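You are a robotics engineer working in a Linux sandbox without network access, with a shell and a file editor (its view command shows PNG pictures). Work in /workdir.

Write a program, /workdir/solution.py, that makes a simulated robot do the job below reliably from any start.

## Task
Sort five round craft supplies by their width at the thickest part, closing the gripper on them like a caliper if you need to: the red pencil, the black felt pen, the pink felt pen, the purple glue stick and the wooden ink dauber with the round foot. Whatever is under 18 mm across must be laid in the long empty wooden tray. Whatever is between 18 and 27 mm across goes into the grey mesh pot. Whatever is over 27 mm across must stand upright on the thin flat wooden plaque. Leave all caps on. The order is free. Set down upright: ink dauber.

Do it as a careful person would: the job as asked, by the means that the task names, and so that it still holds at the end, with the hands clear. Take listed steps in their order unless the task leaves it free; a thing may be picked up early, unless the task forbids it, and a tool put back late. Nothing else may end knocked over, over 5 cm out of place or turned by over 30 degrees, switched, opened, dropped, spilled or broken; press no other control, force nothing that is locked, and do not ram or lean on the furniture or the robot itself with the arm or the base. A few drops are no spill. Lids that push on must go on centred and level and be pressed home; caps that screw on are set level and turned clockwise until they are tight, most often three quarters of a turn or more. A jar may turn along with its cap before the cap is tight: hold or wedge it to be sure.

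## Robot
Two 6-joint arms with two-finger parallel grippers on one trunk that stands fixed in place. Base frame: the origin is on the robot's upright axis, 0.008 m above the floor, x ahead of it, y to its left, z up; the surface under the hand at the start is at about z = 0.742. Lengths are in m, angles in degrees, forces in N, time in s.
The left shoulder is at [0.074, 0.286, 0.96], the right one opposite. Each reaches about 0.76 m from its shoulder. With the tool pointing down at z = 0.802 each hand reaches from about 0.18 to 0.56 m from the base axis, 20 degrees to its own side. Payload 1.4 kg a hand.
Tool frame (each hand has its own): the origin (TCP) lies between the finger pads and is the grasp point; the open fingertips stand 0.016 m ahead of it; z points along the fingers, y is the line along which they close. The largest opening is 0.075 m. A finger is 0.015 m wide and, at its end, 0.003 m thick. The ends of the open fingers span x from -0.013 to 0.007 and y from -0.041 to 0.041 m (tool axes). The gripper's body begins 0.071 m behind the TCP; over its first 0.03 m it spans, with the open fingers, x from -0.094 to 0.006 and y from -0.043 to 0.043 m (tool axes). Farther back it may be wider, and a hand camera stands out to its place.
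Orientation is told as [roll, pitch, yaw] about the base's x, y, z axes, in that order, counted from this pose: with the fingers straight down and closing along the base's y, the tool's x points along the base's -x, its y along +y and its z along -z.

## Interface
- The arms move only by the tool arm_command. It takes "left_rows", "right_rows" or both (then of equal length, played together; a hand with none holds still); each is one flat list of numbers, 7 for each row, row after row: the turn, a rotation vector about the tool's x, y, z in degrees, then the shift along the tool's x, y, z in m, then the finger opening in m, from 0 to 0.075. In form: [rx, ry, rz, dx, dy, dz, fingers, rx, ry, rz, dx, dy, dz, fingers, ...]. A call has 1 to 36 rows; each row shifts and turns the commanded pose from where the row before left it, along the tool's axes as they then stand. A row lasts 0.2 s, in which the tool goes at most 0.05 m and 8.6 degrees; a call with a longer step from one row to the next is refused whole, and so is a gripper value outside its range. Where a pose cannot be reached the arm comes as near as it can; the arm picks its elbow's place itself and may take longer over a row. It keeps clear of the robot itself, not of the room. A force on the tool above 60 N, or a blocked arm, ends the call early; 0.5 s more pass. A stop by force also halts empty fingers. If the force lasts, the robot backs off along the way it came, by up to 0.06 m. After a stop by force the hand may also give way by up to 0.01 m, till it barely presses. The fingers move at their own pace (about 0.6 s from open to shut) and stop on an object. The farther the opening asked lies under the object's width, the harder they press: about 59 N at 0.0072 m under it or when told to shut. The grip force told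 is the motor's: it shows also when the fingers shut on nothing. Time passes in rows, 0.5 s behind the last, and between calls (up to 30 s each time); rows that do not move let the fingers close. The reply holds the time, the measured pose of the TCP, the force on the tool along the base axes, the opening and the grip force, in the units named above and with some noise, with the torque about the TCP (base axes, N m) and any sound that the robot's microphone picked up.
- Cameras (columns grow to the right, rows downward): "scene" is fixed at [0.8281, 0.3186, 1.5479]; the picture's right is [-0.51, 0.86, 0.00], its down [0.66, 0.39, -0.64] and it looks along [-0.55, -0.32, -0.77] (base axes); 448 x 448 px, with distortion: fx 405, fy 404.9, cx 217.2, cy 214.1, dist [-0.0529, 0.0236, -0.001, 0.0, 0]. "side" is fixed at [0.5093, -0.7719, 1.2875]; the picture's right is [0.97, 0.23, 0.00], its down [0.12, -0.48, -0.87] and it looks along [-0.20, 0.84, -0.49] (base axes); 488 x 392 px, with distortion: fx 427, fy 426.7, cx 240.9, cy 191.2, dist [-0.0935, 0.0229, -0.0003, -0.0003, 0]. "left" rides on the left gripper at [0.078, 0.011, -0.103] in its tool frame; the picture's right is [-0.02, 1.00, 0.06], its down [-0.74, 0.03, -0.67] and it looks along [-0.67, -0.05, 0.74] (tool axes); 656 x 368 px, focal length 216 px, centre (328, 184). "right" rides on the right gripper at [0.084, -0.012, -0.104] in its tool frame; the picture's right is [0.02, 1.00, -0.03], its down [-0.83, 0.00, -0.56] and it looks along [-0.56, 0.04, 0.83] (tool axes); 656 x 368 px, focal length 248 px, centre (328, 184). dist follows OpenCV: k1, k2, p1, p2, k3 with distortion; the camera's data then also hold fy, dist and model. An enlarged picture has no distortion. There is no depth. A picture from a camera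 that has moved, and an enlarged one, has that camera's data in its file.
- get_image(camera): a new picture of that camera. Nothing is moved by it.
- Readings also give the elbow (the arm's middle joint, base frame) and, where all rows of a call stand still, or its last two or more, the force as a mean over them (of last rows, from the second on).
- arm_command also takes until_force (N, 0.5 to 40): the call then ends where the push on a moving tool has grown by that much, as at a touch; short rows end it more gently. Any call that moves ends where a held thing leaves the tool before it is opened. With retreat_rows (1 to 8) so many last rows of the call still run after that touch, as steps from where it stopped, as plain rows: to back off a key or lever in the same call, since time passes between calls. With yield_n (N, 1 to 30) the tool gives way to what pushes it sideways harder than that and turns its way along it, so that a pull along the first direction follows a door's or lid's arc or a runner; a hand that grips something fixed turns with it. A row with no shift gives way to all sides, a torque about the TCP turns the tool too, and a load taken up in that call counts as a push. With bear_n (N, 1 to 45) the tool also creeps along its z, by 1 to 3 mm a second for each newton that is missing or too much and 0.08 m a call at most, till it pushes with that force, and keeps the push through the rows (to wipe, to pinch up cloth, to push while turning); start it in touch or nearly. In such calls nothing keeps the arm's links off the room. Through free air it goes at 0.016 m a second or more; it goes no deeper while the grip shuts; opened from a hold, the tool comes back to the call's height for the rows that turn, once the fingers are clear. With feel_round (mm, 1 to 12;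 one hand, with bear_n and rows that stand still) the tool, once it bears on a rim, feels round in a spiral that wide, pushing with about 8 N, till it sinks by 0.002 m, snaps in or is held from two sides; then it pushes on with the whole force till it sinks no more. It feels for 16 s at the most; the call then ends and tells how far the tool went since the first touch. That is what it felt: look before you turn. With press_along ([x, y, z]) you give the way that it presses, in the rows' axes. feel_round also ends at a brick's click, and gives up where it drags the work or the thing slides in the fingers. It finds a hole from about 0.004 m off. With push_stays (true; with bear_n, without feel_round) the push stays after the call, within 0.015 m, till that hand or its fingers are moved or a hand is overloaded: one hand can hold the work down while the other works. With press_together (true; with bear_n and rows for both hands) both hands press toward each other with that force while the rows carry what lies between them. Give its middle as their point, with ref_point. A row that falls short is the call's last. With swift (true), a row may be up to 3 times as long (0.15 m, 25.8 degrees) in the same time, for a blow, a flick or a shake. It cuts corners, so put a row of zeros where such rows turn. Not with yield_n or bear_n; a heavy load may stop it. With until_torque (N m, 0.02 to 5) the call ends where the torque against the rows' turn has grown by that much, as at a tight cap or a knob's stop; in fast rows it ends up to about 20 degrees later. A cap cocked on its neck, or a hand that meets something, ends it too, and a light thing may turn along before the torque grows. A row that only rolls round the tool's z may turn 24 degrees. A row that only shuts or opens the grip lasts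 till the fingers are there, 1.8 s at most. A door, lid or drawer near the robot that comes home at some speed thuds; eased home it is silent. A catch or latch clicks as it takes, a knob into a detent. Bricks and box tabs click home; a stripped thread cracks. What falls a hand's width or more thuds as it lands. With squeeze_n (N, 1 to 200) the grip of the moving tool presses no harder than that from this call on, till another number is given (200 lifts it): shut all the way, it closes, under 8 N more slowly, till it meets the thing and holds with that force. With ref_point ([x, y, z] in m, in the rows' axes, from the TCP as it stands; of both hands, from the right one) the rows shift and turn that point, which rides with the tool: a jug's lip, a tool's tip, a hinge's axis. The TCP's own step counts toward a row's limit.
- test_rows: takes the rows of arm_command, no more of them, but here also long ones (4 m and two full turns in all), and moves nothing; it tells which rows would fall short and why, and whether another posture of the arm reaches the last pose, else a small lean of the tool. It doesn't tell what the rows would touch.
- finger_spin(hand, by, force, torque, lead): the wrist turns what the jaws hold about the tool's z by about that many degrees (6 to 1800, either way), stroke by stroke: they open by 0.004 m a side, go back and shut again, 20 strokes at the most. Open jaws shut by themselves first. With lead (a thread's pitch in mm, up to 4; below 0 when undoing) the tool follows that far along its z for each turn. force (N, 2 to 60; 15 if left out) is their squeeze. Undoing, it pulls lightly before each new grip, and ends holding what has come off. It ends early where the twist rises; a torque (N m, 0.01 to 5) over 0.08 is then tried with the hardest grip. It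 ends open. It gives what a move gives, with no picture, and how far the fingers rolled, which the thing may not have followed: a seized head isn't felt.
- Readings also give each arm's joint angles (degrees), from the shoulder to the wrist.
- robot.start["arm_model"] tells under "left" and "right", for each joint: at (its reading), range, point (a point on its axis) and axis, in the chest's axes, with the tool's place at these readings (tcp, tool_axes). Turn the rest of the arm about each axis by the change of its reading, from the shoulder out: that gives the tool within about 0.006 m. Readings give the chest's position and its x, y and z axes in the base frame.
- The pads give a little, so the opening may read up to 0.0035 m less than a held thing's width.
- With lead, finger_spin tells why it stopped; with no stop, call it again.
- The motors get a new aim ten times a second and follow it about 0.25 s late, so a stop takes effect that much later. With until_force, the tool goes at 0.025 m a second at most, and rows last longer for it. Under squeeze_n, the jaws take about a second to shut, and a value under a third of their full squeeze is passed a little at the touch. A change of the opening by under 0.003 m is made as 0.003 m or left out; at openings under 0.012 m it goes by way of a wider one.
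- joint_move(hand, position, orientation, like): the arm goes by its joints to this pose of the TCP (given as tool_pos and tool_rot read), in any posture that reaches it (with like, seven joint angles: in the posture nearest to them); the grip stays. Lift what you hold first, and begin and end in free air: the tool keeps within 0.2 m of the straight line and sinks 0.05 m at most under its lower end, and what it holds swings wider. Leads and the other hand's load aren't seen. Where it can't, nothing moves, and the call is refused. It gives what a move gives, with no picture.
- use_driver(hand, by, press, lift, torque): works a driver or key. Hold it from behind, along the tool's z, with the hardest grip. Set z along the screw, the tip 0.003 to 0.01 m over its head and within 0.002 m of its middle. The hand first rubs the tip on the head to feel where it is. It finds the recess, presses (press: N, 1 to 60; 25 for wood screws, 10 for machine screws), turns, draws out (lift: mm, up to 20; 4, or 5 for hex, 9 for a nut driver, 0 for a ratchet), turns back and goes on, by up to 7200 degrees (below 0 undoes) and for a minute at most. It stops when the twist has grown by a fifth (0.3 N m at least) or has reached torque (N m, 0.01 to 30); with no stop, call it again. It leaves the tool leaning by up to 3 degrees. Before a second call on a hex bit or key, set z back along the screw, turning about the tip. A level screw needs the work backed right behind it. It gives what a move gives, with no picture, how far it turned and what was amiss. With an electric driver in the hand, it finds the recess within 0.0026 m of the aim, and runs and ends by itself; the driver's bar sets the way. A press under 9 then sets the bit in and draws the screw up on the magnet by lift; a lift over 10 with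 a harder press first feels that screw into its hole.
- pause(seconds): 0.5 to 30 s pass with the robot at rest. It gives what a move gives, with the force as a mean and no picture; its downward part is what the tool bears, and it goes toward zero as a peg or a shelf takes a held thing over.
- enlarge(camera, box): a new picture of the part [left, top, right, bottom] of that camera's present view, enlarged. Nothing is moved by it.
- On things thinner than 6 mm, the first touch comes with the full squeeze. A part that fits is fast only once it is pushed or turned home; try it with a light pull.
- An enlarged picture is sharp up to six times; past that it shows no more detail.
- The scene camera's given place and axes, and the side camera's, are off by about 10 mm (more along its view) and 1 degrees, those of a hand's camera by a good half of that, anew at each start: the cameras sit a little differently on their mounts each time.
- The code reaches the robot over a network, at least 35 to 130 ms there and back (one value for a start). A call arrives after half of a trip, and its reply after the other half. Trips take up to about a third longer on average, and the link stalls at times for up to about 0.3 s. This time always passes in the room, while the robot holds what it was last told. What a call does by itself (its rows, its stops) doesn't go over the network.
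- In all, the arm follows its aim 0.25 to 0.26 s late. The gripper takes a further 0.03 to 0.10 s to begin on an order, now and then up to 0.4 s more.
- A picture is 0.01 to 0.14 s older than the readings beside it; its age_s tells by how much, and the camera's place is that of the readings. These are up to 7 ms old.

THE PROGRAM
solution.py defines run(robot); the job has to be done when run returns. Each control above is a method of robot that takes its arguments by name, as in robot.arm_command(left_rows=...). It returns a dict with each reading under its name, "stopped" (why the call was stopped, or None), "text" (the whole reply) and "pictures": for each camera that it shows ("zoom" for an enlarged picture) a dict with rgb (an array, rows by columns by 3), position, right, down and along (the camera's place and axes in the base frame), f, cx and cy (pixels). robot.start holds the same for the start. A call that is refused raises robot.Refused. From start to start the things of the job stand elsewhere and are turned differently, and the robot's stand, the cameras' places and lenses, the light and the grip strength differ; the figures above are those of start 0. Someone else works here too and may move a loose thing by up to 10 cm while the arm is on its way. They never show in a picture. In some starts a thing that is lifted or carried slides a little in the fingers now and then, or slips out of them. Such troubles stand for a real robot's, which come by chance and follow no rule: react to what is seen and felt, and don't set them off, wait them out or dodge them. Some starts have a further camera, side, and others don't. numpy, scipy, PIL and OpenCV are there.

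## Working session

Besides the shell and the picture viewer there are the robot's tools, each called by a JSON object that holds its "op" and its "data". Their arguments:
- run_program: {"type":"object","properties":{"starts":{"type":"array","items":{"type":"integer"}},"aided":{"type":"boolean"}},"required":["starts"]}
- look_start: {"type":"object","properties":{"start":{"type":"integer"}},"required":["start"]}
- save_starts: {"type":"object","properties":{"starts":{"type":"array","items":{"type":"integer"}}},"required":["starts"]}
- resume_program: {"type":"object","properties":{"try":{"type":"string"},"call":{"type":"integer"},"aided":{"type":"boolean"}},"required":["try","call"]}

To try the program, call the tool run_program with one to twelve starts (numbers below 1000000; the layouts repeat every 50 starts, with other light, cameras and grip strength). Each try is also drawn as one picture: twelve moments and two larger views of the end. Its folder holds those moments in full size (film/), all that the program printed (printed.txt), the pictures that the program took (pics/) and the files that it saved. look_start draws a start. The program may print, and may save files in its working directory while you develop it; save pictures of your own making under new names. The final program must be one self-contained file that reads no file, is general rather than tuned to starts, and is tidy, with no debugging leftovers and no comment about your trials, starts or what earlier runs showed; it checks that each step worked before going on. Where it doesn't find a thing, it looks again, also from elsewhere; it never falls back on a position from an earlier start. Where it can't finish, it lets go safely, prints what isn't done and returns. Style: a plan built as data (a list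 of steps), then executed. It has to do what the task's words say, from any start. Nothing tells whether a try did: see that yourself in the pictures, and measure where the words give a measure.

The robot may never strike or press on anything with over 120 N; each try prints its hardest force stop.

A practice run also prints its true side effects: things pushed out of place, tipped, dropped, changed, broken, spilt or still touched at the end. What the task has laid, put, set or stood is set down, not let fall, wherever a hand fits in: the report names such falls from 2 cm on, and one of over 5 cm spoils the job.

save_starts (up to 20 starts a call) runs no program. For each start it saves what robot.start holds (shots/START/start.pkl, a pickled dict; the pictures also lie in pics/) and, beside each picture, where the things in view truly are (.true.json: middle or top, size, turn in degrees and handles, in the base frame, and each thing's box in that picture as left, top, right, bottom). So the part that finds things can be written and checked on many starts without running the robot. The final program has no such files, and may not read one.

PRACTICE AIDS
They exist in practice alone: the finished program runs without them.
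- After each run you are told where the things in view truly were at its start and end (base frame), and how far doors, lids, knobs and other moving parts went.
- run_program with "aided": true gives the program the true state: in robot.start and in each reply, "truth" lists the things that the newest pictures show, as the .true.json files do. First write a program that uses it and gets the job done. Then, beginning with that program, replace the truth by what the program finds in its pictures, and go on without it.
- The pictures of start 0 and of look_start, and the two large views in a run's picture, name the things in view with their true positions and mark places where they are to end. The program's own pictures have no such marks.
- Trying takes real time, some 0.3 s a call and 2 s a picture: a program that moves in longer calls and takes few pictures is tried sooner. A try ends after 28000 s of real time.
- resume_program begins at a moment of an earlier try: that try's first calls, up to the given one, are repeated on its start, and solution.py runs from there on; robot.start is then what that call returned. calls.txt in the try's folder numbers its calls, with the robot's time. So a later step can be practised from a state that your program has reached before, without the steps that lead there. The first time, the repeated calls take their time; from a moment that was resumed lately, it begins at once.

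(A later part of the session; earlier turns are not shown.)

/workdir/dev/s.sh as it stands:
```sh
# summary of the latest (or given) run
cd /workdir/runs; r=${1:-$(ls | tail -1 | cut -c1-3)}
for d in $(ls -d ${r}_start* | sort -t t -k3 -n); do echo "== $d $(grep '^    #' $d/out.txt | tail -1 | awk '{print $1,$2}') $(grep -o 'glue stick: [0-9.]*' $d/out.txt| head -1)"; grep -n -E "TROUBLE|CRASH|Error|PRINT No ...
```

```bash
cd /workdir && sh dev/s.sh; cat runs/013_start20/out.txt | cut -c1-200 | head -120
```

```text
== 013_start20 #122 212s glue stick: 22.5
== 013_start21 #123 221s glue stick: 25.4
== 013_start22 #127 242s glue stick: 25.4
== 013_start23 #114 196s glue stick: 25.2
== 013_start24 #123 230s glue stick: 24.9
== 013_start25 #121 217s glue stick: 25.6
== 013_start26 #124 217s glue stick: 24.8
== 013_start27 #125 234s glue stick: 24.6
STEP survey cpu 0
    #1 3s l n12 p 250.4,480.6,973.3 r 0,-0,20 F -0,-1,1 g 75.0/0 
    #2 6s r n13 p 250.3,-478.6,974.6 r -0,-0,-20 F -1,0,1 g 75.0/0 
  [0] scene 6.5s ?tray[92,69]* ?pink[100,83]* ?red[79,77]* ?blac[94,77]* ?glue[96,96]* ?plaq[95,81]* ?ink[92,80]* ?pot[100,100]*
       err table 0.7468 tray -9,-0,-7 | pink -13,-5,-7 | red -13,-9,-7 | blac -10,0,-7 | glue -11,-7,-6 | plaq -10,-12,-7 | ink -16,-12,-8 | pot -9,-7,-7
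  [1] side 0.3s pink:100/100 blac:92/100 glue:96/100 plaq:99/100 tray:98/95 pot:88/100 ink:94/100 red:97/100
       err table 0.7483 pink -11,3,-5 | red -7,3,-6 | blac -14,6,-5 | glue -6,4,-5 | plaq -4,6,-5 | ink -6,3,-7
    #5 18s l n19 p 300.1,202.3,952.1 r 0,8,-15 F 1,1,2 g 29.7/0 
  [2] left 0.5s pink:100/100 glue:95/89 blac:88/100 tray:90/72 pot:98/36 ink:97/64 red:100/47
       err table 0.7491 tray -2,1,-5 | pink -2,-1,-5 | red 1,-1,-5 | blac -4,0,-4 | glue 1,-0,-4 | plaq 3,2,-5 | ink 1,-1,-6
    #7 22s l n15 p 256.0,480.9,969.2 r -0,0,19 F 3,2,1 g 29.7/0 
    #8 26s r n18 p 299.7,-202.1,954.5 r 0,8,15 F 0,0,1 g 30.2/0 
  [3] right 0.4s tray:93/71 pink:82/100 red:100/100 blac:100/100 glue:95/100 plaq:95/100 ink:95/100
       err table 0.7501 tray -3,1,-4 | pink -3,-0,-4 | red -1,-1,-4 | blac -4,1,-3 | glue -1,0,-4 | plaq 1,1,-4 | ink -0,-0,-5 | pot 1,-1,-4
STEP pick ink dauber cpu 10
  approach right 369,-323,810 yaw -4 tilt 10 open 51 dip 20 cost 0.1
    #10 32s r n15 p 370.4,-321.7,915.3 r 1,-8,-7 F 1,0,2 g 51.0/0 
  [4] right 0.3s tray:98/61 pink:98/62 red:99/100 glue:96/100 plaq:100/80 ink:90/100 pot:100/48
       err table 0.7512 pink -3,-1,-3 | red -1,-2,-3 | blac -3,1,-2 | glue -1,-1,-3 | plaq -0,-0,-3 | ink -1,-1,-4 | pot -1,-0,-3
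    #12 34s r n10 p 367.9,-323.0,841.2 r 1,-8,-6 F 0,0,2 g 51.0/0 
  [5] right 0.2s tray:97/42 pink:100/34 red:99/100 glue:93/89 plaq:90/64 ink:97/100
       err table 0.7511 pink -3,-1,-3 | red -2,-2,-3 | blac -3,1,-2 | glue -1,-1,-3 | plaq -0,-0,-3 | ink -1,-1,-4 | pot -1,-0,-3
    #14 36s r n5 p 367.7,-322.6,810.3 r 1,-8,-7 F -1,1,2 g 51.0/0 
  [6] right 0.2s tray:98/32 red:100/100 glue:89/70 plaq:98/60 ink:100/100
       err table 0.7512 pink -3,-1,-3 | red -1,-2,-3 | blac -3,1,-2 | glue -1,-0,-2 | plaq -0,-0,-3 | ink -1,-1,-4 | pot -0,-0,-3
    #16 38s r n3 p 367.7,-322.1,810.7 r 1,-8,-7 F -1,0,-2 g 51.0/0 
  -> True -1.1,0.1,-1.2,0.0,0.1,-0.0
    #17 40s r n3 p 368.1,-322.3,811.4 r 1,-8,-7 F -0,0,-1 g 22.7/23 
STEP measure ink dauber cpu 11
PRINT ink dauber: 31.0 mm across, belongs to the plaque
STEP lift ink dauber cpu 11
    #18 43s r n8 p 365.1,-321.8,836.8 r 1,-7,-7 F 0,0,-3 g 22.7/24 
  [7] right 0.2s tray:100/42 pink:96/36 red:100/100 glue:81/100 plaq:97/47 ink:100/53 pot:100/35
       err table 0.7512 pink -3,-1,-3 | red -2,-2,-3 | blac -3,1,-2 | glue -1,-1,-2 | plaq -1,-1,-3 | ink -1,-1,-4 HELD tilt 1/1 foot 0.779 in 2.6,-0.2,27.1 | pot -0,0,-3
STEP place ink dauber cpu 11
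  approach right 508,-348,815 yaw -6 tilt 10 open 39 dip 5 cost 0.1
    #20 46s r n13 p 508.8,-343.1,852.8 r 1,-9,-8 F -7,1,-0 g 22.7/23 
  [8] right 0.1s glue:96/72 plaq:97/83 ink:100/18 pot:88/100
       err table 0.7510 pink -3,-0,-3 | red -2,-1,-3 | blac -3,2,-3 | glue -1,-0,-3 | plaq -1,-0,-3 | ink -1,-1,-4 HELD tilt 1/0 foot 0.795 in 2.6,-0.2,27.1 | pot -0,1,-3
    #22 48s r n5 p 508.5,-349.7,830.1 r 1,-8,-8 F 0,0,2 g 22.7/23 
  [9] right 0.1s glue:98/57 plaq:97/84 pot:89/96
       err table 0.7511 pink -3,-0,-3 | red -2,-1,-3 | blac -3,2,-2 | glue -1,-0,-3 | plaq -1,-0,-3 | ink -0,-0,-4 HELD tilt 1/0 foot 0.773 in 2.6,-0.2,27.1 | pot -0,1,-3
    #24 50s r n4 p 507.3,-348.8,815.5 r 2,-8,-8 F 1,0,3 g 22.7/24 
  [10] right 0.1s glue:97/47 plaq:99/80 pot:88/87
       err table 0.7511 pink -3,-0,-3 | red -2,-1,-3 | blac -3,2,-2 | glue -1,-0,-3 | plaq -1,-0,-3 | ink -0,-1,-5 HELD tilt 1/0 foot 0.758 in 2.6,-0.2,27.1 | pot -0,1,-4
  -> True -0.4,-0.2,-1.1,0.1,-0.2,-0.1
    #26 51s r n3 p 507.3,-348.7,815.4 r 2,-8,-8 F -1,0,2 g 38.6/0 
    #27 54s r n9 p 506.2,-348.0,886.1 r 1,-7,-8 F -2,0,-2 g 38.6/0 
STEP check ink dauber cpu 11
  [11] right 0.2s glue:95/93 plaq:98/91 pot:92/100 ink:84/100
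       err table 0.7513 pink -3,-0,-3 | red -2,-1,-3 | blac -3,2,-2 | glue -1,-0,-2 | plaq -1,-1,-3 | ink -0,-1,-4 | pot -0,1,-3
STEP pick black felt pen cpu 12
  approach left 322,187,767 yaw -6 tilt -0 open 32 dip 20 cost 0.6
    #29 58s r n18 p 257.0,-473.9,970.1 r 2,1,-22 F 3,-2,1 g 38.6/0 
    #30 63s l n23 p 324.5,180.8,867.7 r -1,-1,-7 F 0,-0,2 g 32.8/0 
  [12] left 0.2s tray:97/84 pink:100/46 blac:100/100 glue:100/26 plaq:97/46 pot:96/51
       err table 0.7509 tray -3,1,-3 | pink -3,-0,-3 | red -2,-2,-3 | blac -3,1,-3 | glue -1,-0,-3 | plaq -1,-0,-3 | ink -0,-0,-4 | pot -0,1,-4
    #32 66s l n10 p 324.6,182.2,795.8 r -1,-1,-7 F -0,-0,2 g 32.8/0 
  [13] left 0.1s tray:99/76 blac:100/100
       err table 0.7511 tray -3,0,-3 | pink -3,0,-3 | red -2,-1,-3 | blac -2,0,-2 | glue -1,-0,-3 | plaq -1,-0,-3 | ink -0,-0,-4
    #34 68s l n5 p 324.1,182.4,769.3 r -1,-0,-7 F -0,-0,6 g 32.8/0 
  [14] left 0.1s tray:100/52 blac:90/100
       err table 0.7515 tray -3,0,-3 | pink -3,0,-2 | red -2,-1,-3 | blac -2,0,-2 | glue -1,-0,-2 | plaq -1,-0,-2 | ink -0,-0,-4
    #36 69s l n3 p 324.3,182.4,769.4 r -1,-0,-7 F -4,1,3 g 32.8/0 
    #37 70s l n3 p 324.1,182.6,769.3 r -1,-0,-7 F 0,-1,5 g 32.8/0 
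    #38 72s l n3 p 324.2,182.6,769.2 r -1,-0,-7 F -1,-0,5 g 32.8/0 
  -> True -1.0,-0.1,2.7,0.0,0.1,-0.0
    #39 74s l n3 p 324.8,182.3,769.2 r -1,-0,-7 F -1,-0,5 g 11.8/22 
STEP measure black felt pen cpu 12
PRINT black felt pen: 12.0 mm across, belongs to the tray
STEP lift black felt pen cpu 12
    #40 76s l n8 p 321.4,182.9,795.4 r -1,0,-7 F 1,-1,-3 g 11.8/22 
  [15] left 0.1s tray:99/80 blac:100/43
       err table 0.7516 tray -3,0,-3 | pink -2,0,-2 | red -2,-1,-3 | blac -2,1,-1 HELD tilt 89/89 foot 0.779 in -0.5,-0.0,12.3 | glue -1,-0,-2 | plaq -1,-0,-2 | ink -0,-0,-3
STEP place black felt pen cpu 12
  approach left 396,70,772 yaw -17 tilt -0 open 20 dip 12 cost 0.5
    #42 80s l n13 p 398.2,68.0,816.2 r -1,-1,-18 F -4,3,0 g 11.8/22 
  [16] left 0.2s tray:98/66 pink:100/38 blac:99/42 glue:98/47 pot:98/31
       err table 0.7514 tray -2,1,-3 | pink -2,1,-3 | red -2,-1,-3 | blac -1,0,-3 HELD tilt 90/90 foot 0.799 in -1.3,-0.2,12.1 | glue -1,0,-2 | ink -0,-0,-4 | pot 0,0,-3
    #44 81s l n5 p 393.3,68.4,793.6 r -1,0,-18 F -3,3,1 g 11.8/23 
  [17] left 0.1s tray:99/68 pink:100/26 blac:99/42
       err table 0.7513 tray -2,1,-3 | pink -2,1,-3 | red -2,-1,-3 | blac -0,1,-3 HELD tilt 90/89 foot 0.776 in -1.6,-0.1,12.1 | glue -1,0,-2 | ink -1,-0,-4 | pot 0,0,-3
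    #46 83s l n5 p 395.8,64.7,774.9 r -1,0,-18 F -2,2,2 g 11.8/21 
  [18] left 0.1s tray:100/61 blac:100/42
       err table 0.7513 tray -2,1,-3 | pink -2,1,-3 | red -2,-1,-3 | blac -1,0,-4 HELD tilt 90/90 foot 0.758 in -1.6,-0.0,12.1 | glue -1,0,-2 | ink -1,-0,-4 | pot 0,0,-3
  -> True 0.5,-0.3,1.3,-0.1,0.0,-0.2
    #48 85s l n3 p 396.0,64.5,774.9 r -1,-0,-18 F -1,1,1 g 19.6/0 
    #49 87s l n9 p 393.3,67.8,847.8 r -1,1,-18 F 0,-0,-2 g 19.6/0 
STEP check black felt pen cpu 13
  [19] left 0.2s tray:98/78 pink:99/63 glue:94/78 plaq:94/40 pot:94/44 blac:100/100
       err table 0.7513 tray -2,1,-3 | pink -2,1,-3 | red -1,-1,-3 | blac -1,1,-3 | glue 0,0,-2 | ink -0,-1,-4 | pot 1,0,-3
STEP pick pink felt pen cpu 13
  approach left 281,-101,767 yaw -6 tilt -0 open 32 dip 20 cost 0.8
    #51 92s l n18 p 279.6,-103.7,873.6 r -1,0,-8 F 3,-4,1 g 31.6/0 
  [20] left 0.2s tray:99/88 pink:100/100 red:100/100 glue:88/35 plaq:89/51 blac:100/100 ink:97/59
       err table 0.7516 tray -2,1,-3 | pink -2,0,-2 | red -1,-1,-3 | blac -2,1,-2 | glue -0,-0,-2 | plaq -1,-1,-2 | ink 0,-1,-3 | pot 1,-0,-3
    #53 95s l n10 p 280.1,-107.8,801.2 r -2,-0,-7 F 1,-1,1 g 31.6/0 
  [21] left 0.2s tray:91/70 pink:100/100 red:97/100 blac:99/53 plaq:100/26
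       err table 0.7517 tray -2,1,-3 | pink -2,0,-2 | red -1,-1,-3 | blac -2,1,-2 | glue -0,-0,-2 | plaq -1,-1,-2 | ink 0,-1,-3 | pot 1,-0,-3
    #55 97s l n6 p 279.2,-108.7,773.6 r -2,-0,-7 F 0,1,4 g 31.6/0 
  [22] left 0.1s tray:93/55 pink:100/100 red:99/85 blac:100/47
       err table 0.7517 tray -2,1,-3 | pink -2,1,-2 | red -1,-1,-3 | blac -2,1,-2 | glue -0,-0,-2 | plaq -1,-1,-2 | ink 0,-1,-3 | pot 1,-0,-3
    #57 98s l n3 p 278.9,-108.9,773.9 r -2,0,-7 F -4,6,2 g 31.6/0 
    #58 99s l n3 p 279.6,-109.5,773.8 r -2,-0,-7 F 1,-1,4 g 31.6/0 
    #59 100s l n3 p 279.4,-109.7,773.7 r -2,-0,-7 F 4,-5,4 g 31.6/0 
  -> True 0.9,-1.1,2.6,-0.3,-0.0,0.1
    #60 103s l n3 p 279.3,-110.4,773.6 r -2,-0,-7 F 3,-4,4 g 11.8/22 
STEP measure pink felt pen cpu 14
PRINT pink felt pen: 12.2 mm across, belongs to the tray
STEP lift pink felt pen cpu 14
    #61 105s l n8 p 277.5,-106.0,792.9 r -1,1,-7 F 1,-0,-2 g 11.8/23 
  [23] left 0.2s tray:98/70 pink:100/46 red:99/97 blac:100/53
       err table 0.7517 tray -2,1,-3 | pink -2,1,-3 HELD tilt 89/89 foot 0.772 in 1.2,-0.1,12.4 | red -1,-1,-3 | blac -2,1,-2 | glue -0,-0,-2 | plaq -1,-1,-2 | ink 0,-1,-3 | pot 1,-0,-3
STEP place pink felt pen cpu 14
  approach left 378,5,773 yaw -17 tilt 0 open 20 dip 12 cost 0.5
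    #63 109s l n13 p 376.6,-0.8,810.4 r -1,0,-17 F 5,-4,-1 g 11.8/23 
  [24] left 0.1s tray:100/51 pink:100/44 blac:98/100 glue:97/55
       err table 0.7516 tray -2,1,-3 | pink -2,2,-2 HELD tilt 88/89 foot 0.791 in 1.2,0.1,12.4 | red -1,-1,-3 | blac -2,1,-2 | glue -0,-0,-2 | ink 0,-1,-3 | pot 1,-0,-3
    #65 110s l n4 p 377.5,0.3,794.2 r -1,-1,-18 F 5,-4,-1 g 11.8/22 
  [25] left 0.1s tray:100/51 pink:100/46 blac:98/100 glue:98/40
```

{"op": "run_program", "data": {"starts": [28,29,30,31,32,33,34,50], "aided": true}}

```text
start 28: the program ran to its end; ended at 209 s after 122 calls; force stops 0; side effects: none; picture: runs/014_start28/film.png
truly, at the start (base frame, m): black felt pen middle [0.223, 0.308, 0.753], turned -86.0 degrees; pencil tray top [0.31, 0.2, 0.749], turned 4.0 degrees; pink felt pen middle [0.234, 0.018, 0.753], turned -86.0 degrees; red pencil middle [0.309, -0.147, 0.75], turned -89.0 degrees; ink dauber middle [0.482, -0.228, 0.779], turned -141.0 degrees; plaque 2 face top [0.504, -0.128, 0.75], turned 63.0 degrees; glue stick middle [0.379, -0.049, 0.786], turned -88.0 degrees; pen pot top [0.504, 0.058, 0.751], turned -97.0 degrees; crumpled pink paper ball middle [0.528, -0.28, 0.759], turned -118.0 degrees; rubber stamp middle [0.595, -0.236, 0.784], turned -108.0 degrees; wooden plaque middle [0.504, -0.128, 0.749], turned 63.0 degrees; glue stick cap middle [0.379, -0.049, 0.823], turned -88.0 degrees; pencil tray middle [0.31, 0.2, 0.753], turned 4.0 degrees; sharpener crank middle [0.692, -0.324, 0.801], turned to 0.0 degrees (shut 0.0, open 360.0); shavings tray middle [0.677, -0.276, 0.772], turned -86.0 degrees; pink felt pen cap middle [0.183, 0.014, 0.753], turned -86.0 degrees
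truly, at the end (base frame, m): black felt pen middle [0.312, 0.203, 0.756], turned -86.0 degrees; pencil tray top [0.31, 0.203, 0.749], turned 5.0 degrees; pink felt pen middle [0.31, 0.237, 0.756], turned -85.0 degrees; red pencil middle [0.307, 0.17, 0.753], turned 5.0 degrees; ink dauber middle [0.503, -0.129, 0.783], turned -130.0 degrees; plaque 2 face top [0.504, -0.128, 0.75], turned 63.0 degrees; glue stick middle [0.504, 0.056, 0.79], turned -70.0 degrees; pen pot top [0.504, 0.058, 0.751], turned -97.0 degrees; pink felt pen cap middle [0.26, 0.233, 0.756], turned -85.0 degrees; black felt pen cap middle [0.262, 0.199, 0.756], turned -86.0 degrees; pencil tray middle [0.31, 0.203, 0.753], turned 5.0 degrees; lilac blossom paper middle [0.567, 0.473, 0.748], its own corners [[0.597, 0.55, 0.747], [0.608, 0.4, 0.747], [0.608, 0.4, 0.747], [0.597, 0.55, 0.747]], 51% lying open; crumpled pink paper ball middle [0.528, -0.28, 0.759], turned -118.0 degrees; bone folder middle [0.5, 0.186, 0.749], turned -60.0 degrees
truly, parts that move: sharpener crank turns from 0 (shut) to 360 (open) degrees: 0 at the start, 0 to 0 on the way, 0 at the end; ink pad lid turns from 0 (shut) to 120 (open) degrees: -0 at the start, -0 to -0 on the way, -0 at the end

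start 29: the program ran to its end; ended at 223 s after 120 calls; force stops 0; side effects: none; picture: runs/014_start29/film.png
truly, at the start (base frame, m): black felt pen middle [0.272, 0.26, 0.766], turned -90.0 degrees; pencil tray top [0.313, 0.095, 0.762], turned -19.0 degrees; pink felt pen middle [0.265, -0.03, 0.766], turned -90.0 degrees; red pencil middle [0.33, -0.181, 0.763], turned -20.0 degrees; ink dauber middle [0.418, -0.294, 0.792], turned 84.0 degrees; plaque 2 face top [0.474, -0.238, 0.763], turned 89.0 degrees; glue stick middle [0.439, -0.128, 0.801], turned -90.0 degrees; pen pot top [0.523, -0.081, 0.764], turned -135.0 degrees; wooden plaque middle [0.474, -0.238, 0.762], turned 89.0 degrees; crumpled pink paper ball middle [0.518, -0.332, 0.774], turned -143.0 degrees; glue stick cap middle [0.439, -0.128, 0.839], turned -90.0 degrees; black felt pen cap middle [0.222, 0.259, 0.766], turned -90.0 degrees; rubber stamp middle [0.57, -0.199, 0.797], turned -87.0 degrees; pencil tray middle [0.313, 0.095, 0.766], turned -19.0 degrees; pen pot middle [0.523, -0.081, 0.81], turned -135.0 degrees; lilac blossom paper middle [0.625, 0.403, 0.761], its own corners [[0.661, 0.478, 0.76], [0.662, 0.328, 0.76], [0.662, 0.328, 0.76], [0.661, 0.478, 0.76]], 51% lying open
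truly, at the end (base frame, m): black felt pen middle [0.324, 0.127, 0.769], turned -109.0 degrees; pencil tray top [0.313, 0.095, 0.762], turned -19.0 degrees; pink felt pen middle [0.314, 0.095, 0.769], turned -110.0 degrees; red pencil middle [0.298, 0.06, 0.766], turned -19.0 degrees; ink dauber middle [0.475, -0.24, 0.796], turned 91.0 degrees; plaque 2 face top [0.474, -0.238, 0.763], turned 89.0 degrees; glue stick middle [0.523, -0.08, 0.805], turned -70.0 degrees; pen pot top [0.523, -0.081, 0.764], turned -135.0 degrees; crumpled pink paper ball middle [0.518, -0.332, 0.774], turned -143.0 degrees; black felt pen cap middle [0.276, 0.144, 0.769], turned -109.0 degrees; wooden plaque middle [0.474, -0.238, 0.762], turned 89.0 degrees; crumpled green paper ball middle [0.501, 0.714, 0.772], turned -90.0 degrees; pink felt pen cap middle [0.266, 0.112, 0.769], turned -110.0 degrees; cotton swab middle [0.647, 0.513, 0.798], turned -110.0 degrees; lilac blossom paper middle [0.625, 0.403, 0.761], its own corners [[0.661, 0.478, 0.76], [0.662, 0.328, 0.76], [0.662, 0.328, 0.76], [0.661, 0.478, 0.76]], 51% lying open; cotton swab middle [0.65, 0.512, 0.798], turned 8.0 degrees
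truly, parts that move: ink pad lid turns from 0 (shut) to 120 (open) degrees: -0 at the start, -0 to -0 on the way, -0 at the end; sharpener crank turns from 0 (shut) to 360 (open) degrees: 0 at the start, 0 to 0 on the way, 0 at the end

start 30: the program ran to its end; ended at 238 s after 127 calls; force stops 0; side effects: none; picture: runs/014_start30/film.png
truly, at the start (base frame, m): black felt pen middle [0.409, 0.246, 0.766], turned -94.0 degrees; pencil tray top [0.48, 0.087, 0.763], turned 83.0 degrees; pink felt pen middle [0.376, -0.043, 0.766], turned -94.0 degrees; red pencil middle [0.419, -0.146, 0.763], turned 147.0 degrees; ink dauber middle [0.416, -0.312, 0.792], turned -16.0 degrees; plaque 2 face top [0.606, -0.256, 0.764], turned -14.0 degrees; glue stick middle [0.533, -0.124, 0.798], turned -94.0 degrees; pen pot top [0.627, -0.114, 0.764], turned 95.0 degrees; black felt pen cap middle [0.359, 0.25, 0.766], turned -94.0 degrees; glue stick cap middle [0.533, -0.124, 0.834], turned -94.0 degrees; wooden plaque middle [0.606, -0.256, 0.762], turned -14.0 degrees; crumpled pink paper ball middle [0.613, -0.382, 0.772], turned -45.0 degrees; pencil tray middle [0.48, 0.087, 0.766], turned 83.0 degrees; pink felt pen cap middle [0.326, -0.039, 0.766], turned -94.0 degrees; pen pot middle [0.627, -0.114, 0.811], turned 95.0 degrees; rubber stamp middle [0.726, -0.299, 0.797], turned -54.0 degrees
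truly, at the end (base frame, m): black felt pen middle [0.443, 0.095, 0.769], turned -7.0 degrees; pencil tray top [0.478, 0.088, 0.763], turned 83.0 degrees; pink felt pen middle [0.512, 0.085, 0.769], turned -7.0 degrees; red pencil middle [0.479, 0.09, 0.766], turned 83.0 degrees; ink dauber middle [0.605, -0.256, 0.796], turned -10.0 degrees; plaque 2 face top [0.606, -0.256, 0.764], turned -14.0 degrees; glue stick middle [0.633, -0.1, 0.802], turned -77.0 degrees; pen pot top [0.627, -0.114, 0.764], turned 95.0 degrees; crumpled pink paper ball middle [0.613, -0.382, 0.772], turned -45.0 degrees
truly, parts that move: ink pad lid turns from 0 (shut) to 120 (open) degrees: -0 at the start, -0 to -0 on the way, -0 at the end

start 31: the program ran to its end; ended at 224 s after 125 calls; force stops 0; side effects: none; picture: runs/014_start31/film.png
truly, at the start (base frame, m): black felt pen middle [0.265, 0.247, 0.746], turned -96.0 degrees; pencil tray top [0.326, 0.09, 0.743], turned 6.0 degrees; pink felt pen middle [0.226, -0.041, 0.746], turned -96.0 degrees; red pencil middle [0.326, -0.09, 0.744], turned -96.0 degrees; ink dauber middle [0.375, -0.13, 0.773], turned 159.0 degrees; plaque 2 face top [0.451, -0.281, 0.744], turned -141.0 degrees; glue stick middle [0.311, -0.262, 0.779], turned -106.0 degrees; pen pot top [0.47, -0.162, 0.744], turned -13.0 degrees; glue stick cap middle [0.311, -0.262, 0.815], turned -106.0 degrees; black felt pen cap middle [0.214, 0.252, 0.746], turned -96.0 degrees; pen pot middle [0.47, -0.162, 0.791], turned -13.0 degrees; wooden plaque middle [0.451, -0.281, 0.742], turned -141.0 degrees; pencil tray middle [0.326, 0.09, 0.746], turned 6.0 degrees; crumpled pink paper ball middle [0.499, -0.396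, 0.753], turned -111.0 degrees; pink felt pen cap middle [0.175, -0.036, 0.746], turned -96.0 degrees; rubber stamp middle [0.574, -0.307, 0.777], turned -77.0 degrees
truly, at the end (base frame, m): black felt pen middle [0.325, 0.125, 0.749], turned -84.0 degrees; pencil tray top [0.326, 0.092, 0.743], turned 6.0 degrees; pink felt pen middle [0.328, 0.092, 0.749], turned -84.0 degrees; red pencil middle [0.328, 0.058, 0.747], turned -174.0 degrees; ink dauber middle [0.452, -0.283, 0.777], turned 93.0 degrees; plaque 2 face top [0.451, -0.281, 0.744], turned -141.0 degrees; glue stick middle [0.472, -0.16, 0.783], turned -97.0 degrees; pen pot top [0.47, -0.162, 0.744], turned -13.0 degrees; crumpled pink paper ball middle [0.499, -0.396, 0.753], turned -111.0 degrees; wooden plaque middle [0.451, -0.281, 0.742], turned -141.0 degrees; sharpener crank middle [0.619, -0.456, 0.794], turned to 0.0 degrees (shut 0.0, open 360.0); crumpled green paper ball middle [0.542, 0.673, 0.753], turned -96.0 degrees; glue stick cap middle [0.472, -0.16, 0.819], turned -97.0 degrees; rubber stamp middle [0.574, -0.307, 0.777], turned -77.0 degrees; black felt pen cap middle [0.275, 0.12, 0.749], turned -84.0 degrees; pen pot middle [0.47, -0.162, 0.791], turned -13.0 degrees
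truly, parts that move: ink pad lid turns from 0 (shut) to 120 (open) degrees: -0 at the start, -0 to -0 on the way, -0 at the end; sharpener crank turns from 0 (shut) to 360 (open) degrees: 0 at the start, 0 to 0 on the way, 0 at the end

start 32: the program ran to its end; ended at 207 s after 120 calls; force stops 0; side effects: none; picture: runs/014_start32/film.png
truly, at the start (base frame, m): black felt pen middle [0.251, 0.277, 0.754], turned -87.0 degrees; pencil tray top [0.351, 0.133, 0.751], turned 119.0 degrees; pink felt pen middle [0.259, -0.013, 0.754], turned -87.0 degrees; red pencil middle [0.28, -0.133, 0.751], turned -118.0 degrees; ink dauber middle [0.42, -0.11, 0.78], turned 89.0 degrees; plaque 2 face top [0.539, -0.143, 0.752], turned -105.0 degrees; glue stick middle [0.421, -0.201, 0.787], turned -97.0 degrees; pen pot top [0.537, -0.01, 0.752], turned -79.0 degrees; glue stick cap middle [0.421, -0.201, 0.824], turned -97.0 degrees; black felt pen cap middle [0.2, 0.274, 0.754], turned -87.0 degrees; pink felt pen cap middle [0.208, -0.017, 0.754], turned -87.0 degrees; pencil tray middle [0.351, 0.133, 0.754], turned 119.0 degrees; bone folder middle [0.511, 0.201, 0.751], turned 163.0 degrees; wooden plaque middle [0.539, -0.143, 0.75], turned -105.0 degrees; pen pot middle [0.537, -0.01, 0.794], turned -79.0 degrees; crumpled pink paper ball middle [0.579, -0.236, 0.76], turned -46.0 degrees
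truly, at the end (base frame, m): black felt pen middle [0.351, 0.13, 0.757], turned -151.0 degrees; pencil tray top [0.351, 0.133, 0.751], turned 119.0 degrees; pink felt pen middle [0.383, 0.146, 0.757], turned -151.0 degrees; red pencil middle [0.321, 0.114, 0.754], turned -61.0 degrees; ink dauber middle [0.539, -0.143, 0.784], turned 79.0 degrees; plaque 2 face top [0.539, -0.143, 0.752], turned -105.0 degrees; glue stick middle [0.536, -0.01, 0.791], turned -81.0 degrees; pen pot top [0.537, -0.01, 0.752], turned -79.0 degrees; pink felt pen cap middle [0.358, 0.19, 0.757], turned -151.0 degrees; black felt pen cap middle [0.326, 0.174, 0.757], turned -151.0 degrees; crumpled green paper ball middle [0.455, 0.742, 0.761], turned -87.0 degrees; lilac blossom paper middle [0.596, 0.438, 0.749], its own corners [[0.628, 0.515, 0.748], [0.637, 0.365, 0.748], [0.636, 0.365, 0.748], [0.627, 0.515, 0.748]], 51% lying open; pencil tray middle [0.351, 0.133, 0.754], turned 119.0 degrees; red paper vase middle [0.595, 0.642, 0.769], turned -99.0 degrees; bone folder middle [0.511, 0.201, 0.751], turned 163.0 degrees
truly, parts that move: ink pad lid turns from 0 (shut) to 120 (open) degrees: -0 at the start, -0 to -0 on the way, -0 at the end

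start 33: the program ran to its end; ended at 309 s after 166 calls; force stops 0; side effects: none; picture: runs/014_start33/film.png
truly, at the start (base frame, m): black felt pen middle [0.211, 0.276, 0.765], turned -87.0 degrees; pencil tray top [0.249, 0.103, 0.762], turned -156.0 degrees; pink felt pen middle [0.219, -0.014, 0.765], turned -87.0 degrees; red pencil middle [0.254, -0.131, 0.763], turned -43.0 degrees; ink dauber middle [0.357, -0.23, 0.792], turned -62.0 degrees; plaque 2 face top [0.436, -0.192, 0.763], turned 81.0 degrees; glue stick middle [0.401, -0.074, 0.801], turned -99.0 degrees; pen pot top [0.477, 0.006, 0.763], turned -53.0 degrees; crumpled pink paper ball middle [0.442, -0.296, 0.772], turned -69.0 degrees; wooden plaque middle [0.436, -0.192, 0.761], turned 81.0 degrees; rubber stamp middle [0.541, -0.189, 0.796], turned -81.0 degrees; glue stick cap middle [0.401, -0.074, 0.841], turned -99.0 degrees; bone folder middle [0.559, 0.187, 0.762], turned -26.0 degrees; lilac blossom paper middle [0.557, 0.437, 0.761], its own corners [[0.588, 0.514, 0.759], [0.597, 0.364, 0.759], [0.597, 0.364, 0.76], [0.588, 0.514, 0.76]], 51% lying open; black felt pen cap middle [0.161, 0.273, 0.765], turned -87.0 degrees; pencil tray middle [0.249, 0.103, 0.765], turned -156.0 degrees
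truly, at the end (base frame, m): black felt pen middle [0.259, 0.113, 0.768], turned -66.0 degrees; pencil tray top [0.258, 0.11, 0.762], turned -156.0 degrees; pink felt pen middle [0.271, 0.078, 0.768], turned -66.0 degrees; red pencil middle [0.243, 0.143, 0.766], turned 25.0 degrees; ink dauber middle [0.436, -0.192, 0.796], turned -59.0 degrees; plaque 2 face top [0.436, -0.192, 0.763], turned 81.0 degrees; glue stick middle [0.477, 0.006, 0.805], turned -97.0 degrees; pen pot top [0.478, 0.006, 0.763], turned -53.0 degrees; crumpled pink paper ball middle [0.442, -0.296, 0.772], turned -69.0 degrees; red paper vase middle [0.539, 0.561, 0.78], turned -121.0 degrees; crumpled green paper ball middle [0.416, 0.742, 0.773], turned -87.0 degrees; lilac blossom paper middle [0.557, 0.437, 0.761], its own corners [[0.588, 0.514, 0.759], [0.597, 0.364, 0.759], [0.597, 0.364, 0.76], [0.588, 0.514, 0.76]], 51% lying open; wooden plaque middle [0.436, -0.192, 0.761], turned 81.0 degrees; pencil tray middle [0.258, 0.11, 0.765], turned -156.0 degrees; black felt pen cap middle [0.213, 0.093, 0.768], turned -66.0 degrees; beige paper flower middle [0.621, 0.657, 0.809], turned -41.0 degrees
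truly, parts that move: ink pad lid turns from 0 (shut) to 120 (open) degrees: -0 at the start, -0 to -0 on the way, -0 at the end

start 34: the program ran to its end; ended at 256 s after 128 calls; force stops 0; side effects: none; picture: runs/014_start34/film.png
truly, at the start (base frame, m): black felt pen middle [0.276, 0.245, 0.75], turned -87.0 degrees; pencil tray top [0.345, 0.089, 0.746], turned -152.0 degrees; pink felt pen middle [0.282, -0.045, 0.75], turned -87.0 degrees; red pencil middle [0.338, -0.151, 0.747], turned -98.0 degrees; ink dauber middle [0.379, -0.162, 0.776], turned -94.0 degrees; plaque 2 face top [0.556, -0.253, 0.747], turned -23.0 degrees; glue stick middle [0.429, -0.105, 0.78], turned -71.0 degrees; pen pot top [0.562, -0.052, 0.748], turned -99.0 degrees; glue stick cap middle [0.429, -0.105, 0.815], turned -71.0 degrees; wooden plaque middle [0.556, -0.253, 0.745], turned -23.0 degrees; black felt pen cap middle [0.225, 0.242, 0.75], turned -87.0 degrees; crumpled pink paper ball middle [0.615, -0.342, 0.758], turned -99.0 degrees; pencil tray middle [0.345, 0.089, 0.749], turned -152.0 degrees; lilac blossom paper middle [0.621, 0.405, 0.745], its own corners [[0.653, 0.482, 0.744], [0.662, 0.332, 0.744], [0.661, 0.332, 0.744], [0.653, 0.482, 0.744]], 51% lying open; bone folder middle [0.602, 0.142, 0.747], turned -30.0 degrees; pen pot middle [0.562, -0.052, 0.795], turned -99.0 degrees
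truly, at the end (base frame, m): black felt pen middle [0.325, 0.117, 0.753], turned 118.0 degrees; pencil tray top [0.345, 0.089, 0.746], turned -152.0 degrees; pink felt pen middle [0.362, 0.061, 0.753], turned -62.0 degrees; red pencil middle [0.343, 0.088, 0.75], turned -152.0 degrees; ink dauber middle [0.555, -0.252, 0.78], turned -112.0 degrees; plaque 2 face top [0.556, -0.253, 0.747], turned -23.0 degrees; glue stick middle [0.571, -0.047, 0.784], turned -73.0 degrees; pen pot top [0.562, -0.052, 0.748], turned -99.0 degrees; crumpled green paper ball middle [0.482, 0.71, 0.758], turned -87.0 degrees; black felt pen cap middle [0.37, 0.141, 0.753], turned 118.0 degrees; lilac blossom paper middle [0.621, 0.405, 0.745], its own corners [[0.653, 0.482, 0.744], [0.662, 0.332, 0.744], [0.661, 0.332, 0.744], [0.653, 0.482, 0.744]], 51% lying open; wooden plaque middle [0.556, -0.253, 0.745], turned -23.0 degrees; crumpled pink paper ball middle [0.615, -0.342, 0.758], turned -99.0 degrees
truly, parts that move: ink pad lid turns from 0 (shut) to 120 (open) degrees: -0 at the start, -0 to -0 on the way, -0 at the end; sharpener crank turns from 0 (shut) to 360 (open) degrees: 0 at the start, 0 to 0 on the way, 0 at the end

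start 50: the program ran to its end; ended at 212 s after 120 calls; force stops 0; side effects: none; picture: runs/014_start50/film.png
truly, at the start (base frame, m): black felt pen middle [0.345, 0.256, 0.748], turned -94.0 degrees; pencil tray top [0.398, 0.118, 0.744], turned -29.0 degrees; pink felt pen middle [0.313, -0.032, 0.748], turned -94.0 degrees; red pencil middle [0.352, -0.243, 0.745], turned -62.0 degrees; ink dauber middle [0.432, -0.226, 0.774], turned 50.0 degrees; plaque 2 face top [0.526, -0.219, 0.745], turned -55.0 degrees; glue stick middle [0.479, -0.121, 0.781], turned -104.0 degrees; pen pot top [0.59, -0.033, 0.745], turned -2.0 degrees; black felt pen cap middle [0.294, 0.26, 0.748], turned -94.0 degrees; glue stick cap middle [0.479, -0.121, 0.817], turned -104.0 degrees; pink felt pen cap middle [0.262, -0.028, 0.748], turned -94.0 degrees; pencil tray middle [0.398, 0.118, 0.747], turned -29.0 degrees; wooden plaque middle [0.526, -0.219, 0.743], turned -55.0 degrees; crumpled pink paper ball middle [0.524, -0.358, 0.755], turned -125.0 degrees; pen pot middle [0.59, -0.033, 0.787], turned -2.0 degrees
truly, at the end (base frame, m): black felt pen middle [0.384, 0.087, 0.751], turned -119.0 degrees; pencil tray top [0.398, 0.117, 0.744], turned -29.0 degrees; pink felt pen middle [0.417, 0.145, 0.751], turned -119.0 degrees; red pencil middle [0.399, 0.12, 0.748], turned -29.0 degrees; ink dauber middle [0.526, -0.219, 0.778], turned 49.0 degrees; plaque 2 face top [0.526, -0.219, 0.745], turned -55.0 degrees; glue stick middle [0.598, -0.03, 0.784], turned -101.0 degrees; pen pot top [0.59, -0.033, 0.745], turned -2.0 degrees; crumpled pink paper ball middle [0.524, -0.358, 0.755], turned -125.0 degrees; pink felt pen cap middle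 [0.373, 0.17, 0.751], turned -119.0 degrees; black felt pen cap middle [0.339, 0.111, 0.751], turned -119.0 degrees; crumpled green paper ball middle [0.553, 0.713, 0.754], turned -142.0 degrees; wooden plaque middle [0.526, -0.219, 0.743], turned -55.0 degrees; pencil tray middle [0.398, 0.117, 0.747], turned -29.0 degrees
truly, parts that move: ink pad lid turns from 0 (shut) to 120 (open) degrees: -0 at the start, -0 to -0 on the way, -0 at the end
```

```bash
cd /workdir && sh dev/s.sh
```

```text
== 014_start28 #122 209s glue stick: 23.9
== 014_start29 #120 223s glue stick: 25.2
== 014_start30 #127 238s glue stick: 23.9
== 014_start31 #125 224s glue stick: 23.8
== 014_start32 #120 206s glue stick: 24.3
== 014_start33 #166 309s glue stick: 25.8
== 014_start34 #128 256s glue stick: 22.7
== 014_start50 #120 212s glue stick: 24.0
```

```bash
cd /workdir && grep -v "^       err" runs/014_start33/out.txt | cut -c1-150 | awk '/STEP pick (black|pink|red)/{f=1} f' | head -130
```

```text
STEP pick red pencil cpu 10
  approach right 251,-129,769 yaw -42 tilt -0 open 28 dip 20 cost 1.0
    #34 75s r n18 p 254.3,-130.1,874.7 r 1,-3,-40 F 0,-1,2 g 27.4/0 
  [13] right 0.1s pink:98/31 red:100/97 glue:94/100 pot:97/79
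    #36 78s r n10 p 251.8,-127.4,802.3 r 0,-2,-40 F 0,-0,2 g 27.4/0 
  [14] right 0.2s pink:100/29 red:99/98 glue:95/100 pot:95/40
    #38 79s r n5 p 252.6,-128.1,774.5 r 0,-2,-40 F -1,-1,6 g 27.4/0 
  [15] right 0.1s pink:98/26 red:100/96 glue:94/78 pot:100/29
    #40 81s r n3 p 252.6,-128.0,774.5 r 0,-2,-40 F -1,-0,3 g 27.4/0 
    #41 82s r n3 p 253.0,-128.5,774.5 r 0,-2,-40 F -4,-2,5 g 27.4/0 
    #42 83s r n3 p 252.8,-128.4,774.5 r 0,-2,-40 F -0,0,5 g 27.4/0 
  -> True -1.8,-0.9,1.4,0.0,0.5,0.2
    #43 86s r n3 p 253.4,-128.1,774.7 r 0,-2,-40 F -2,-1,5 g 6.9/33 
STEP measure red pencil cpu 11
PRINT red pencil: 7.5 mm across, belongs to the tray
STEP lift red pencil cpu 11
    #44 88s r n8 p 252.8,-129.6,800.4 r -0,-2,-40 F -0,1,-3 g 6.9/33 
  [16] right 0.1s pink:98/29 red:100/47 glue:94/100 pot:90/37
STEP place red pencil cpu 11
  approach right 231,136,775 yaw 24 tilt -1 open 15 dip 12 cost 0.4
    #46 94s r n24 p 231.3,144.4,834.9 r 0,-2,26 F -0,-0,3 g 6.3/29 
  [17] right 0.2s tray:100/48 pink:100/56 GATE GATE red:45/33! blac:100/75 glue:96/64 pot:91/100
    #48 95s r n4 p 231.9,147.4,817.4 r 1,-3,27 F 1,1,5 g 6.3/28 
  [18] right 0.2s tray:99/47 pink:99/51 red:100/34 blac:100/75 glue:99/43 pot:89/72
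    #50 97s r n5 p 226.7,150.0,793.0 r 1,-7,26 F 3,4,2 g 5.9/28 
  [19] right 0.2s tray:100/41 pink:100/49 red:100/23 blac:100/61 pot:85/61
    #52 98s r n3 p 223.1,150.7,792.8 r 0,-6,26 F -2,-7,3 g 5.9/28 
    #53 100s r n3 p 223.0,150.7,793.0 r 0,-6,26 F -2,-6,2 g 5.9/28 
    #54 101s r n3 p 222.0,150.1,790.8 r 0,-6,26 F 1,-1,4 g 6.3/28 
  -> True 4.3,5.0,7.5,1.1,-1.2,-0.1
    #55 102s r n3 p 215.8,146.8,787.6 r 0,-4,26 F -1,-2,3 g 15.2/0 
    #56 104s r n9 p 215.9,140.8,857.7 r -1,-3,26 F -0,-0,-3 g 15.2/0 
STEP check red pencil cpu 12
  [20] right 0.2s tray:99/52 pink:100/68 blac:100/69 glue:95/100 plaq:100/46 pot:93/100 red:92/66
STEP pick glue stick cpu 12
  approach right 397,-74,844 yaw 34 tilt 30 open 46 dip 20 cost 1.5
    #58 110s r n21 p 401.3,-71.4,948.5 r -3,-30,36 F 4,3,1 g 46.2/0 
  [21] right 0.2s tray:97/43 blac:100/33 glue:94/100 pot:86/83 ink:100/27 red:75/42
    #60 113s r n10 p 399.8,-71.0,882.1 r -3,-31,36 F -1,-0,3 g 46.2/0 
  [22] right 0.2s tray:99/43 glue:92/100 plaq:98/36 ink:100/80 pot:84/55
    #62 115s r n6 p 399.5,-71.5,852.6 r -3,-31,36 F -1,1,2 g 46.2/0 
  [23] right 0.2s tray:99/43 glue:90/100 plaq:100/49 ink:96/100 pot:92/42
    #64 117s r n3 p 400.8,-72.8,851.8 r -3,-31,36 F -4,-1,0 g 46.2/0 
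    #65 118s r n3 p 401.2,-70.8,851.8 r -3,-31,36 F -3,-2,0 g 46.2/0 
  -> True -0.0,0.1,-0.1,-0.1,0.0,0.0
    #66 120s r n3 p 401.0,-70.7,851.6 r -3,-31,36 F -2,-1,0 g 25.4/23 
STEP measure glue stick cpu 13
PRINT glue stick: 25.8 mm across, belongs to the pot
STEP lift glue stick cpu 13
    #67 122s r n8 p 397.0,-74.3,873.3 r -3,-30,36 F -0,-0,-3 g 25.4/24 
  [24] right 0.2s tray:99/45 glue:92/63 plaq:93/48 ink:99/100 pot:98/36
STEP place glue stick cpu 14
  approach right 472,6,848 yaw 37 tilt 30 open 34 dip 100 cost 1.6
    #69 126s r n15 p 476.2,5.3,987.5 r -3,-32,39 F -6,-5,-4 g 25.4/24 
  [25] right 0.1s glue:95/63 pot:77/47
    #71 128s r n5 p 474.0,7.8,958.8 r -3,-31,39 F 3,2,2 g 25.4/24 
  [26] right 0.1s glue:92/62 pot:96/61
    #73 132s r n14 p 474.1,10.9,857.1 r -3,-32,39 F 1,-0,2 g 25.4/23 
  [27] right 0.1s pot:76/85
  -> True -0.1,0.5,0.1,-0.1,-0.4,-0.0
    #75 133s r n3 p 473.8,11.0,854.4 r -3,-32,39 F -1,-1,1 g 33.3/0 
    #76 136s r n9 p 471.1,7.6,923.1 r -3,-31,39 F 0,-0,-2 g 33.3/0 
STEP check glue stick cpu 14
  [28] right 0.1s pot:77/82 ?glue[] inpot 14.0,104.2
STEP pick pink felt pen cpu 14
  approach right 213,-14,771 yaw 4 tilt -0 open 33 dip 20 cost 1.2
    #78 140s r n19 p 217.7,-9.0,883.1 r 1,-3,6 F -0,-1,2 g 33.3/0 
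  [29] right 0.2s tray:86/49 pink:100/71 blac:100/63 plaq:80/85 ink:100/100 pot:100/25 red:90/72 ?glue[] inpot 3.5,30.2
    #80 143s r n10 p 212.6,-6.9,808.1 r 0,-2,6 F 0,-0,2 g 33.3/0 
  [30] right 0.2s tray:86/36 pink:87/64 red:79/64 plaq:100/54 ink:97/100 inpot 0.0,0.0
    #82 145s r n6 p 212.4,-7.2,778.1 r 0,-2,6 F -0,0,2 g 33.3/0 
  [31] right 0.4s pink:2/49! red:6/51! plaq:98/54 ink:96/69 ?pink[15,13] ?red[1,-1] inpot 0.0,0.0
    #84 147s r n3 p 213.0,-6.8,778.1 r 0,-2,6 F -2,-3,0 g 33.3/0 
  -> True -0.7,-1.2,-0.2,-0.2,0.0,0.1
    #85 149s r n3 p 213.2,-6.2,778.6 r 0,-2,6 F -1,-1,0 g 11.6/23 
STEP measure pink felt pen cpu 15
PRINT pink felt pen: 12.6 mm across, belongs to the tray
STEP lift pink felt pen cpu 15
    #86 152s r n11 p 247.4,-9.1,809.4 r 0,-2,6 F -3,-3,0 g 11.6/23 
  [32] right 0.2s tray:93/75 plaq:97/71 ink:99/100 pink:100/42 red:78/84 inpot 0.0,0.0
STEP place pink felt pen cpu 15
  approach right 270,83,776 yaw 24 tilt -0 open 21 dip 12 cost 0.7
    #88 155s r n12 p 267.3,86.7,829.7 r 0,-2,27 F -3,-6,0 g 11.6/23 
  [33] right 0.2s tray:99/49 blac:99/78 plaq:96/48 pot:92/71 red:76/84 pink:100/43 inpot 19.0,99.5
    #90 157s r n5 p 265.4,88.8,807.1 r 0,-2,27 F 0,-0,2 g 11.6/23 
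  [34] right 0.2s tray:100/46 blac:98/78 plaq:98/32 pot:87/47 red:83/85 pink:100/42 inpot 17.8,85.0
    #92 159s r n5 p 264.8,88.6,785.3 r 0,-2,27 F 0,-1,2 g 11.6/23 
  [35] right 0.2s tray:100/42 red:88/84 blac:85/66 pot:81/34 pink:100/42 inpot 13.4,59.9
  -> True -0.5,-0.9,0.3,0.4,-0.4,-0.0
    #94 161s r n3 p 263.9,87.4,783.2 r 0,-2,27 F -1,-2,1 g 20.5/0 
    #95 163s r n9 p 263.3,83.0,854.4 r -0,-1,27 F 0,0,-2 g 20.5/0 
STEP check pink felt pen cpu 16
  [36] right 0.2s tray:99/51 red:74/86 blac:100/79 plaq:95/60 ink:98/38 pot:94/75 pink:99/91 inpot 17.4,98.7
STEP pick black felt pen cpu 16
  approach left 229,279,773 yaw 4 tilt -10 open 32 dip 20 cost 4.3
    #97 171s r n35 p 246.3,-487.6,974.3 r -3,1,-17 F 4,-3,1 g 20.5/0 
    #98 176s l n20 p 226.4,278.4,879.7 r -0,14,1 F -0,1,2 g 32.7/0 
  [37] left 0.2s tray:92/69 GATE red:99/88 blac:100/80 plaq:91/83 ink:85/100 pot:98/50 pink:92/100 inpot 1.2,52.7
    #100 178s l n10 p 224.0,278.0,804.7 r 0,14,1 F 0,1,2 g 32.7/0 
  [38] left 0.2s tray:96/49 pink:98/51 red:100/89 blac:95/81 plaq:95/50 pot:91/30 inpot 4.0,39.5
    #102 180s l n5 p 224.7,278.1,780.3 r 0,15,1 F 0,0,8 g 32.7/0 
  [39] left 0.2s tray:88/46 pink:100/39 red:100/77 blac:67/80 plaq:92/26 inpot 2.8,27.0
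    #104 182s l n3 p 225.3,278.1,780.3 r 0,15,2 F -2,0,5 g 32.7/0 
    #105 183s l n3 p 225.1,278.1,780.3 r 0,15,1 F 0,1,8 g 32.7/0 
    #106 184s l n3 p 225.3,278.4,780.2 r 0,15,2 F 3,-1,8 g 32.7/0 
  -> True -1.9,0.6,3.7,-0.1,0.6,0.2
    #107 186s l n3 p 225.5,278.3,780.2 r 0,15,2 F 2,-0,8 g 11.6/22 
STEP measure black felt pen cpu 17
PRINT black felt pen: 11.9 mm across, belongs to the tray
STEP lift black felt pen cpu 17
    #108 190s l n12 p 268.3,277.0,810.1 r 0,15,2 F -4,-1,1 g 11.6/23 
  [40] left 0.2s tray:98/60 pink:100/42 red:99/71 blac:100/39 plaq:96/29 pot:65/43 inpot 23.2,94.4
STEP place black felt pen cpu 18
  approach left 275,123,779 yaw 24 tilt -11 open 20 dip 12 cost 1.5
    #110 193s l n14 p 272.9,130.1,824.1 r 3,13,22 F -1,1,1 g 11.6/23 
  [41] left 0.2s tray:100/46 pink:97/73 red:100/64 blac:100/38 plaq:96/38 pot:84/58 inpot 6.6,75.5
    #112 195s l n5 p 275.6,125.1,804.7 r 3,13,22 F -0,2,2 g 11.6/22 
  [42] left 0.2s tray:100/43 pink:100/64 red:100/61 pot:82/46 inpot 5.6,66.0
    #114 197s l n5 p 273.2,126.1,781.5 r 3,14,22 F 0,0,2 g 11.6/22 
  [43] left 0.1s tray:100/42 pink:100/62 red:100/59 pot:82/29 inpot 4.7,43.9
  -> True -0.8,1.1,-0.2,-0.0,0.0,-0.2
    #116 198s l n3 p 273.0,126.1,781.5 r 3,14,22 F 1,-0,1 g 19.5/0 
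    #117 201s l n9 p 271.7,127.7,858.3 r 4,14,22 F -0,0,-3 g 19.5/0 
STEP check black felt pen cpu 18
  [44] left 0.2s tray:99/49 pink:92/73 red:100/69 plaq:91/57 pot:93/55 blac:100/79 inpot 7.8,69.7
STEP survey cpu 18
    #119 206s l n22 p 250.1,467.5,969.6 r -1,5,18 F 4,2,1 g 19.5/0 
  [45] scene 1.2s tray:81/83 pink:69/100 red:100/81 blac:100/100 plaq:98/86 ink:100/100 pot:80/100 ?tray[90] ?pink[83,63] ?glue[] ?pot[79,35] inpot 11
  [46] side 0.1s blac:93/55 ink:100/100 plaq:99/84 pot:97/29 tray:100/84 pink:91/54 ?glue[] inpot 0.8,24.6
    #122 212s l n19 p 301.3,203.4,957.6 r 0,12,-17 F 0,-0,1 g 29.7/0 
```

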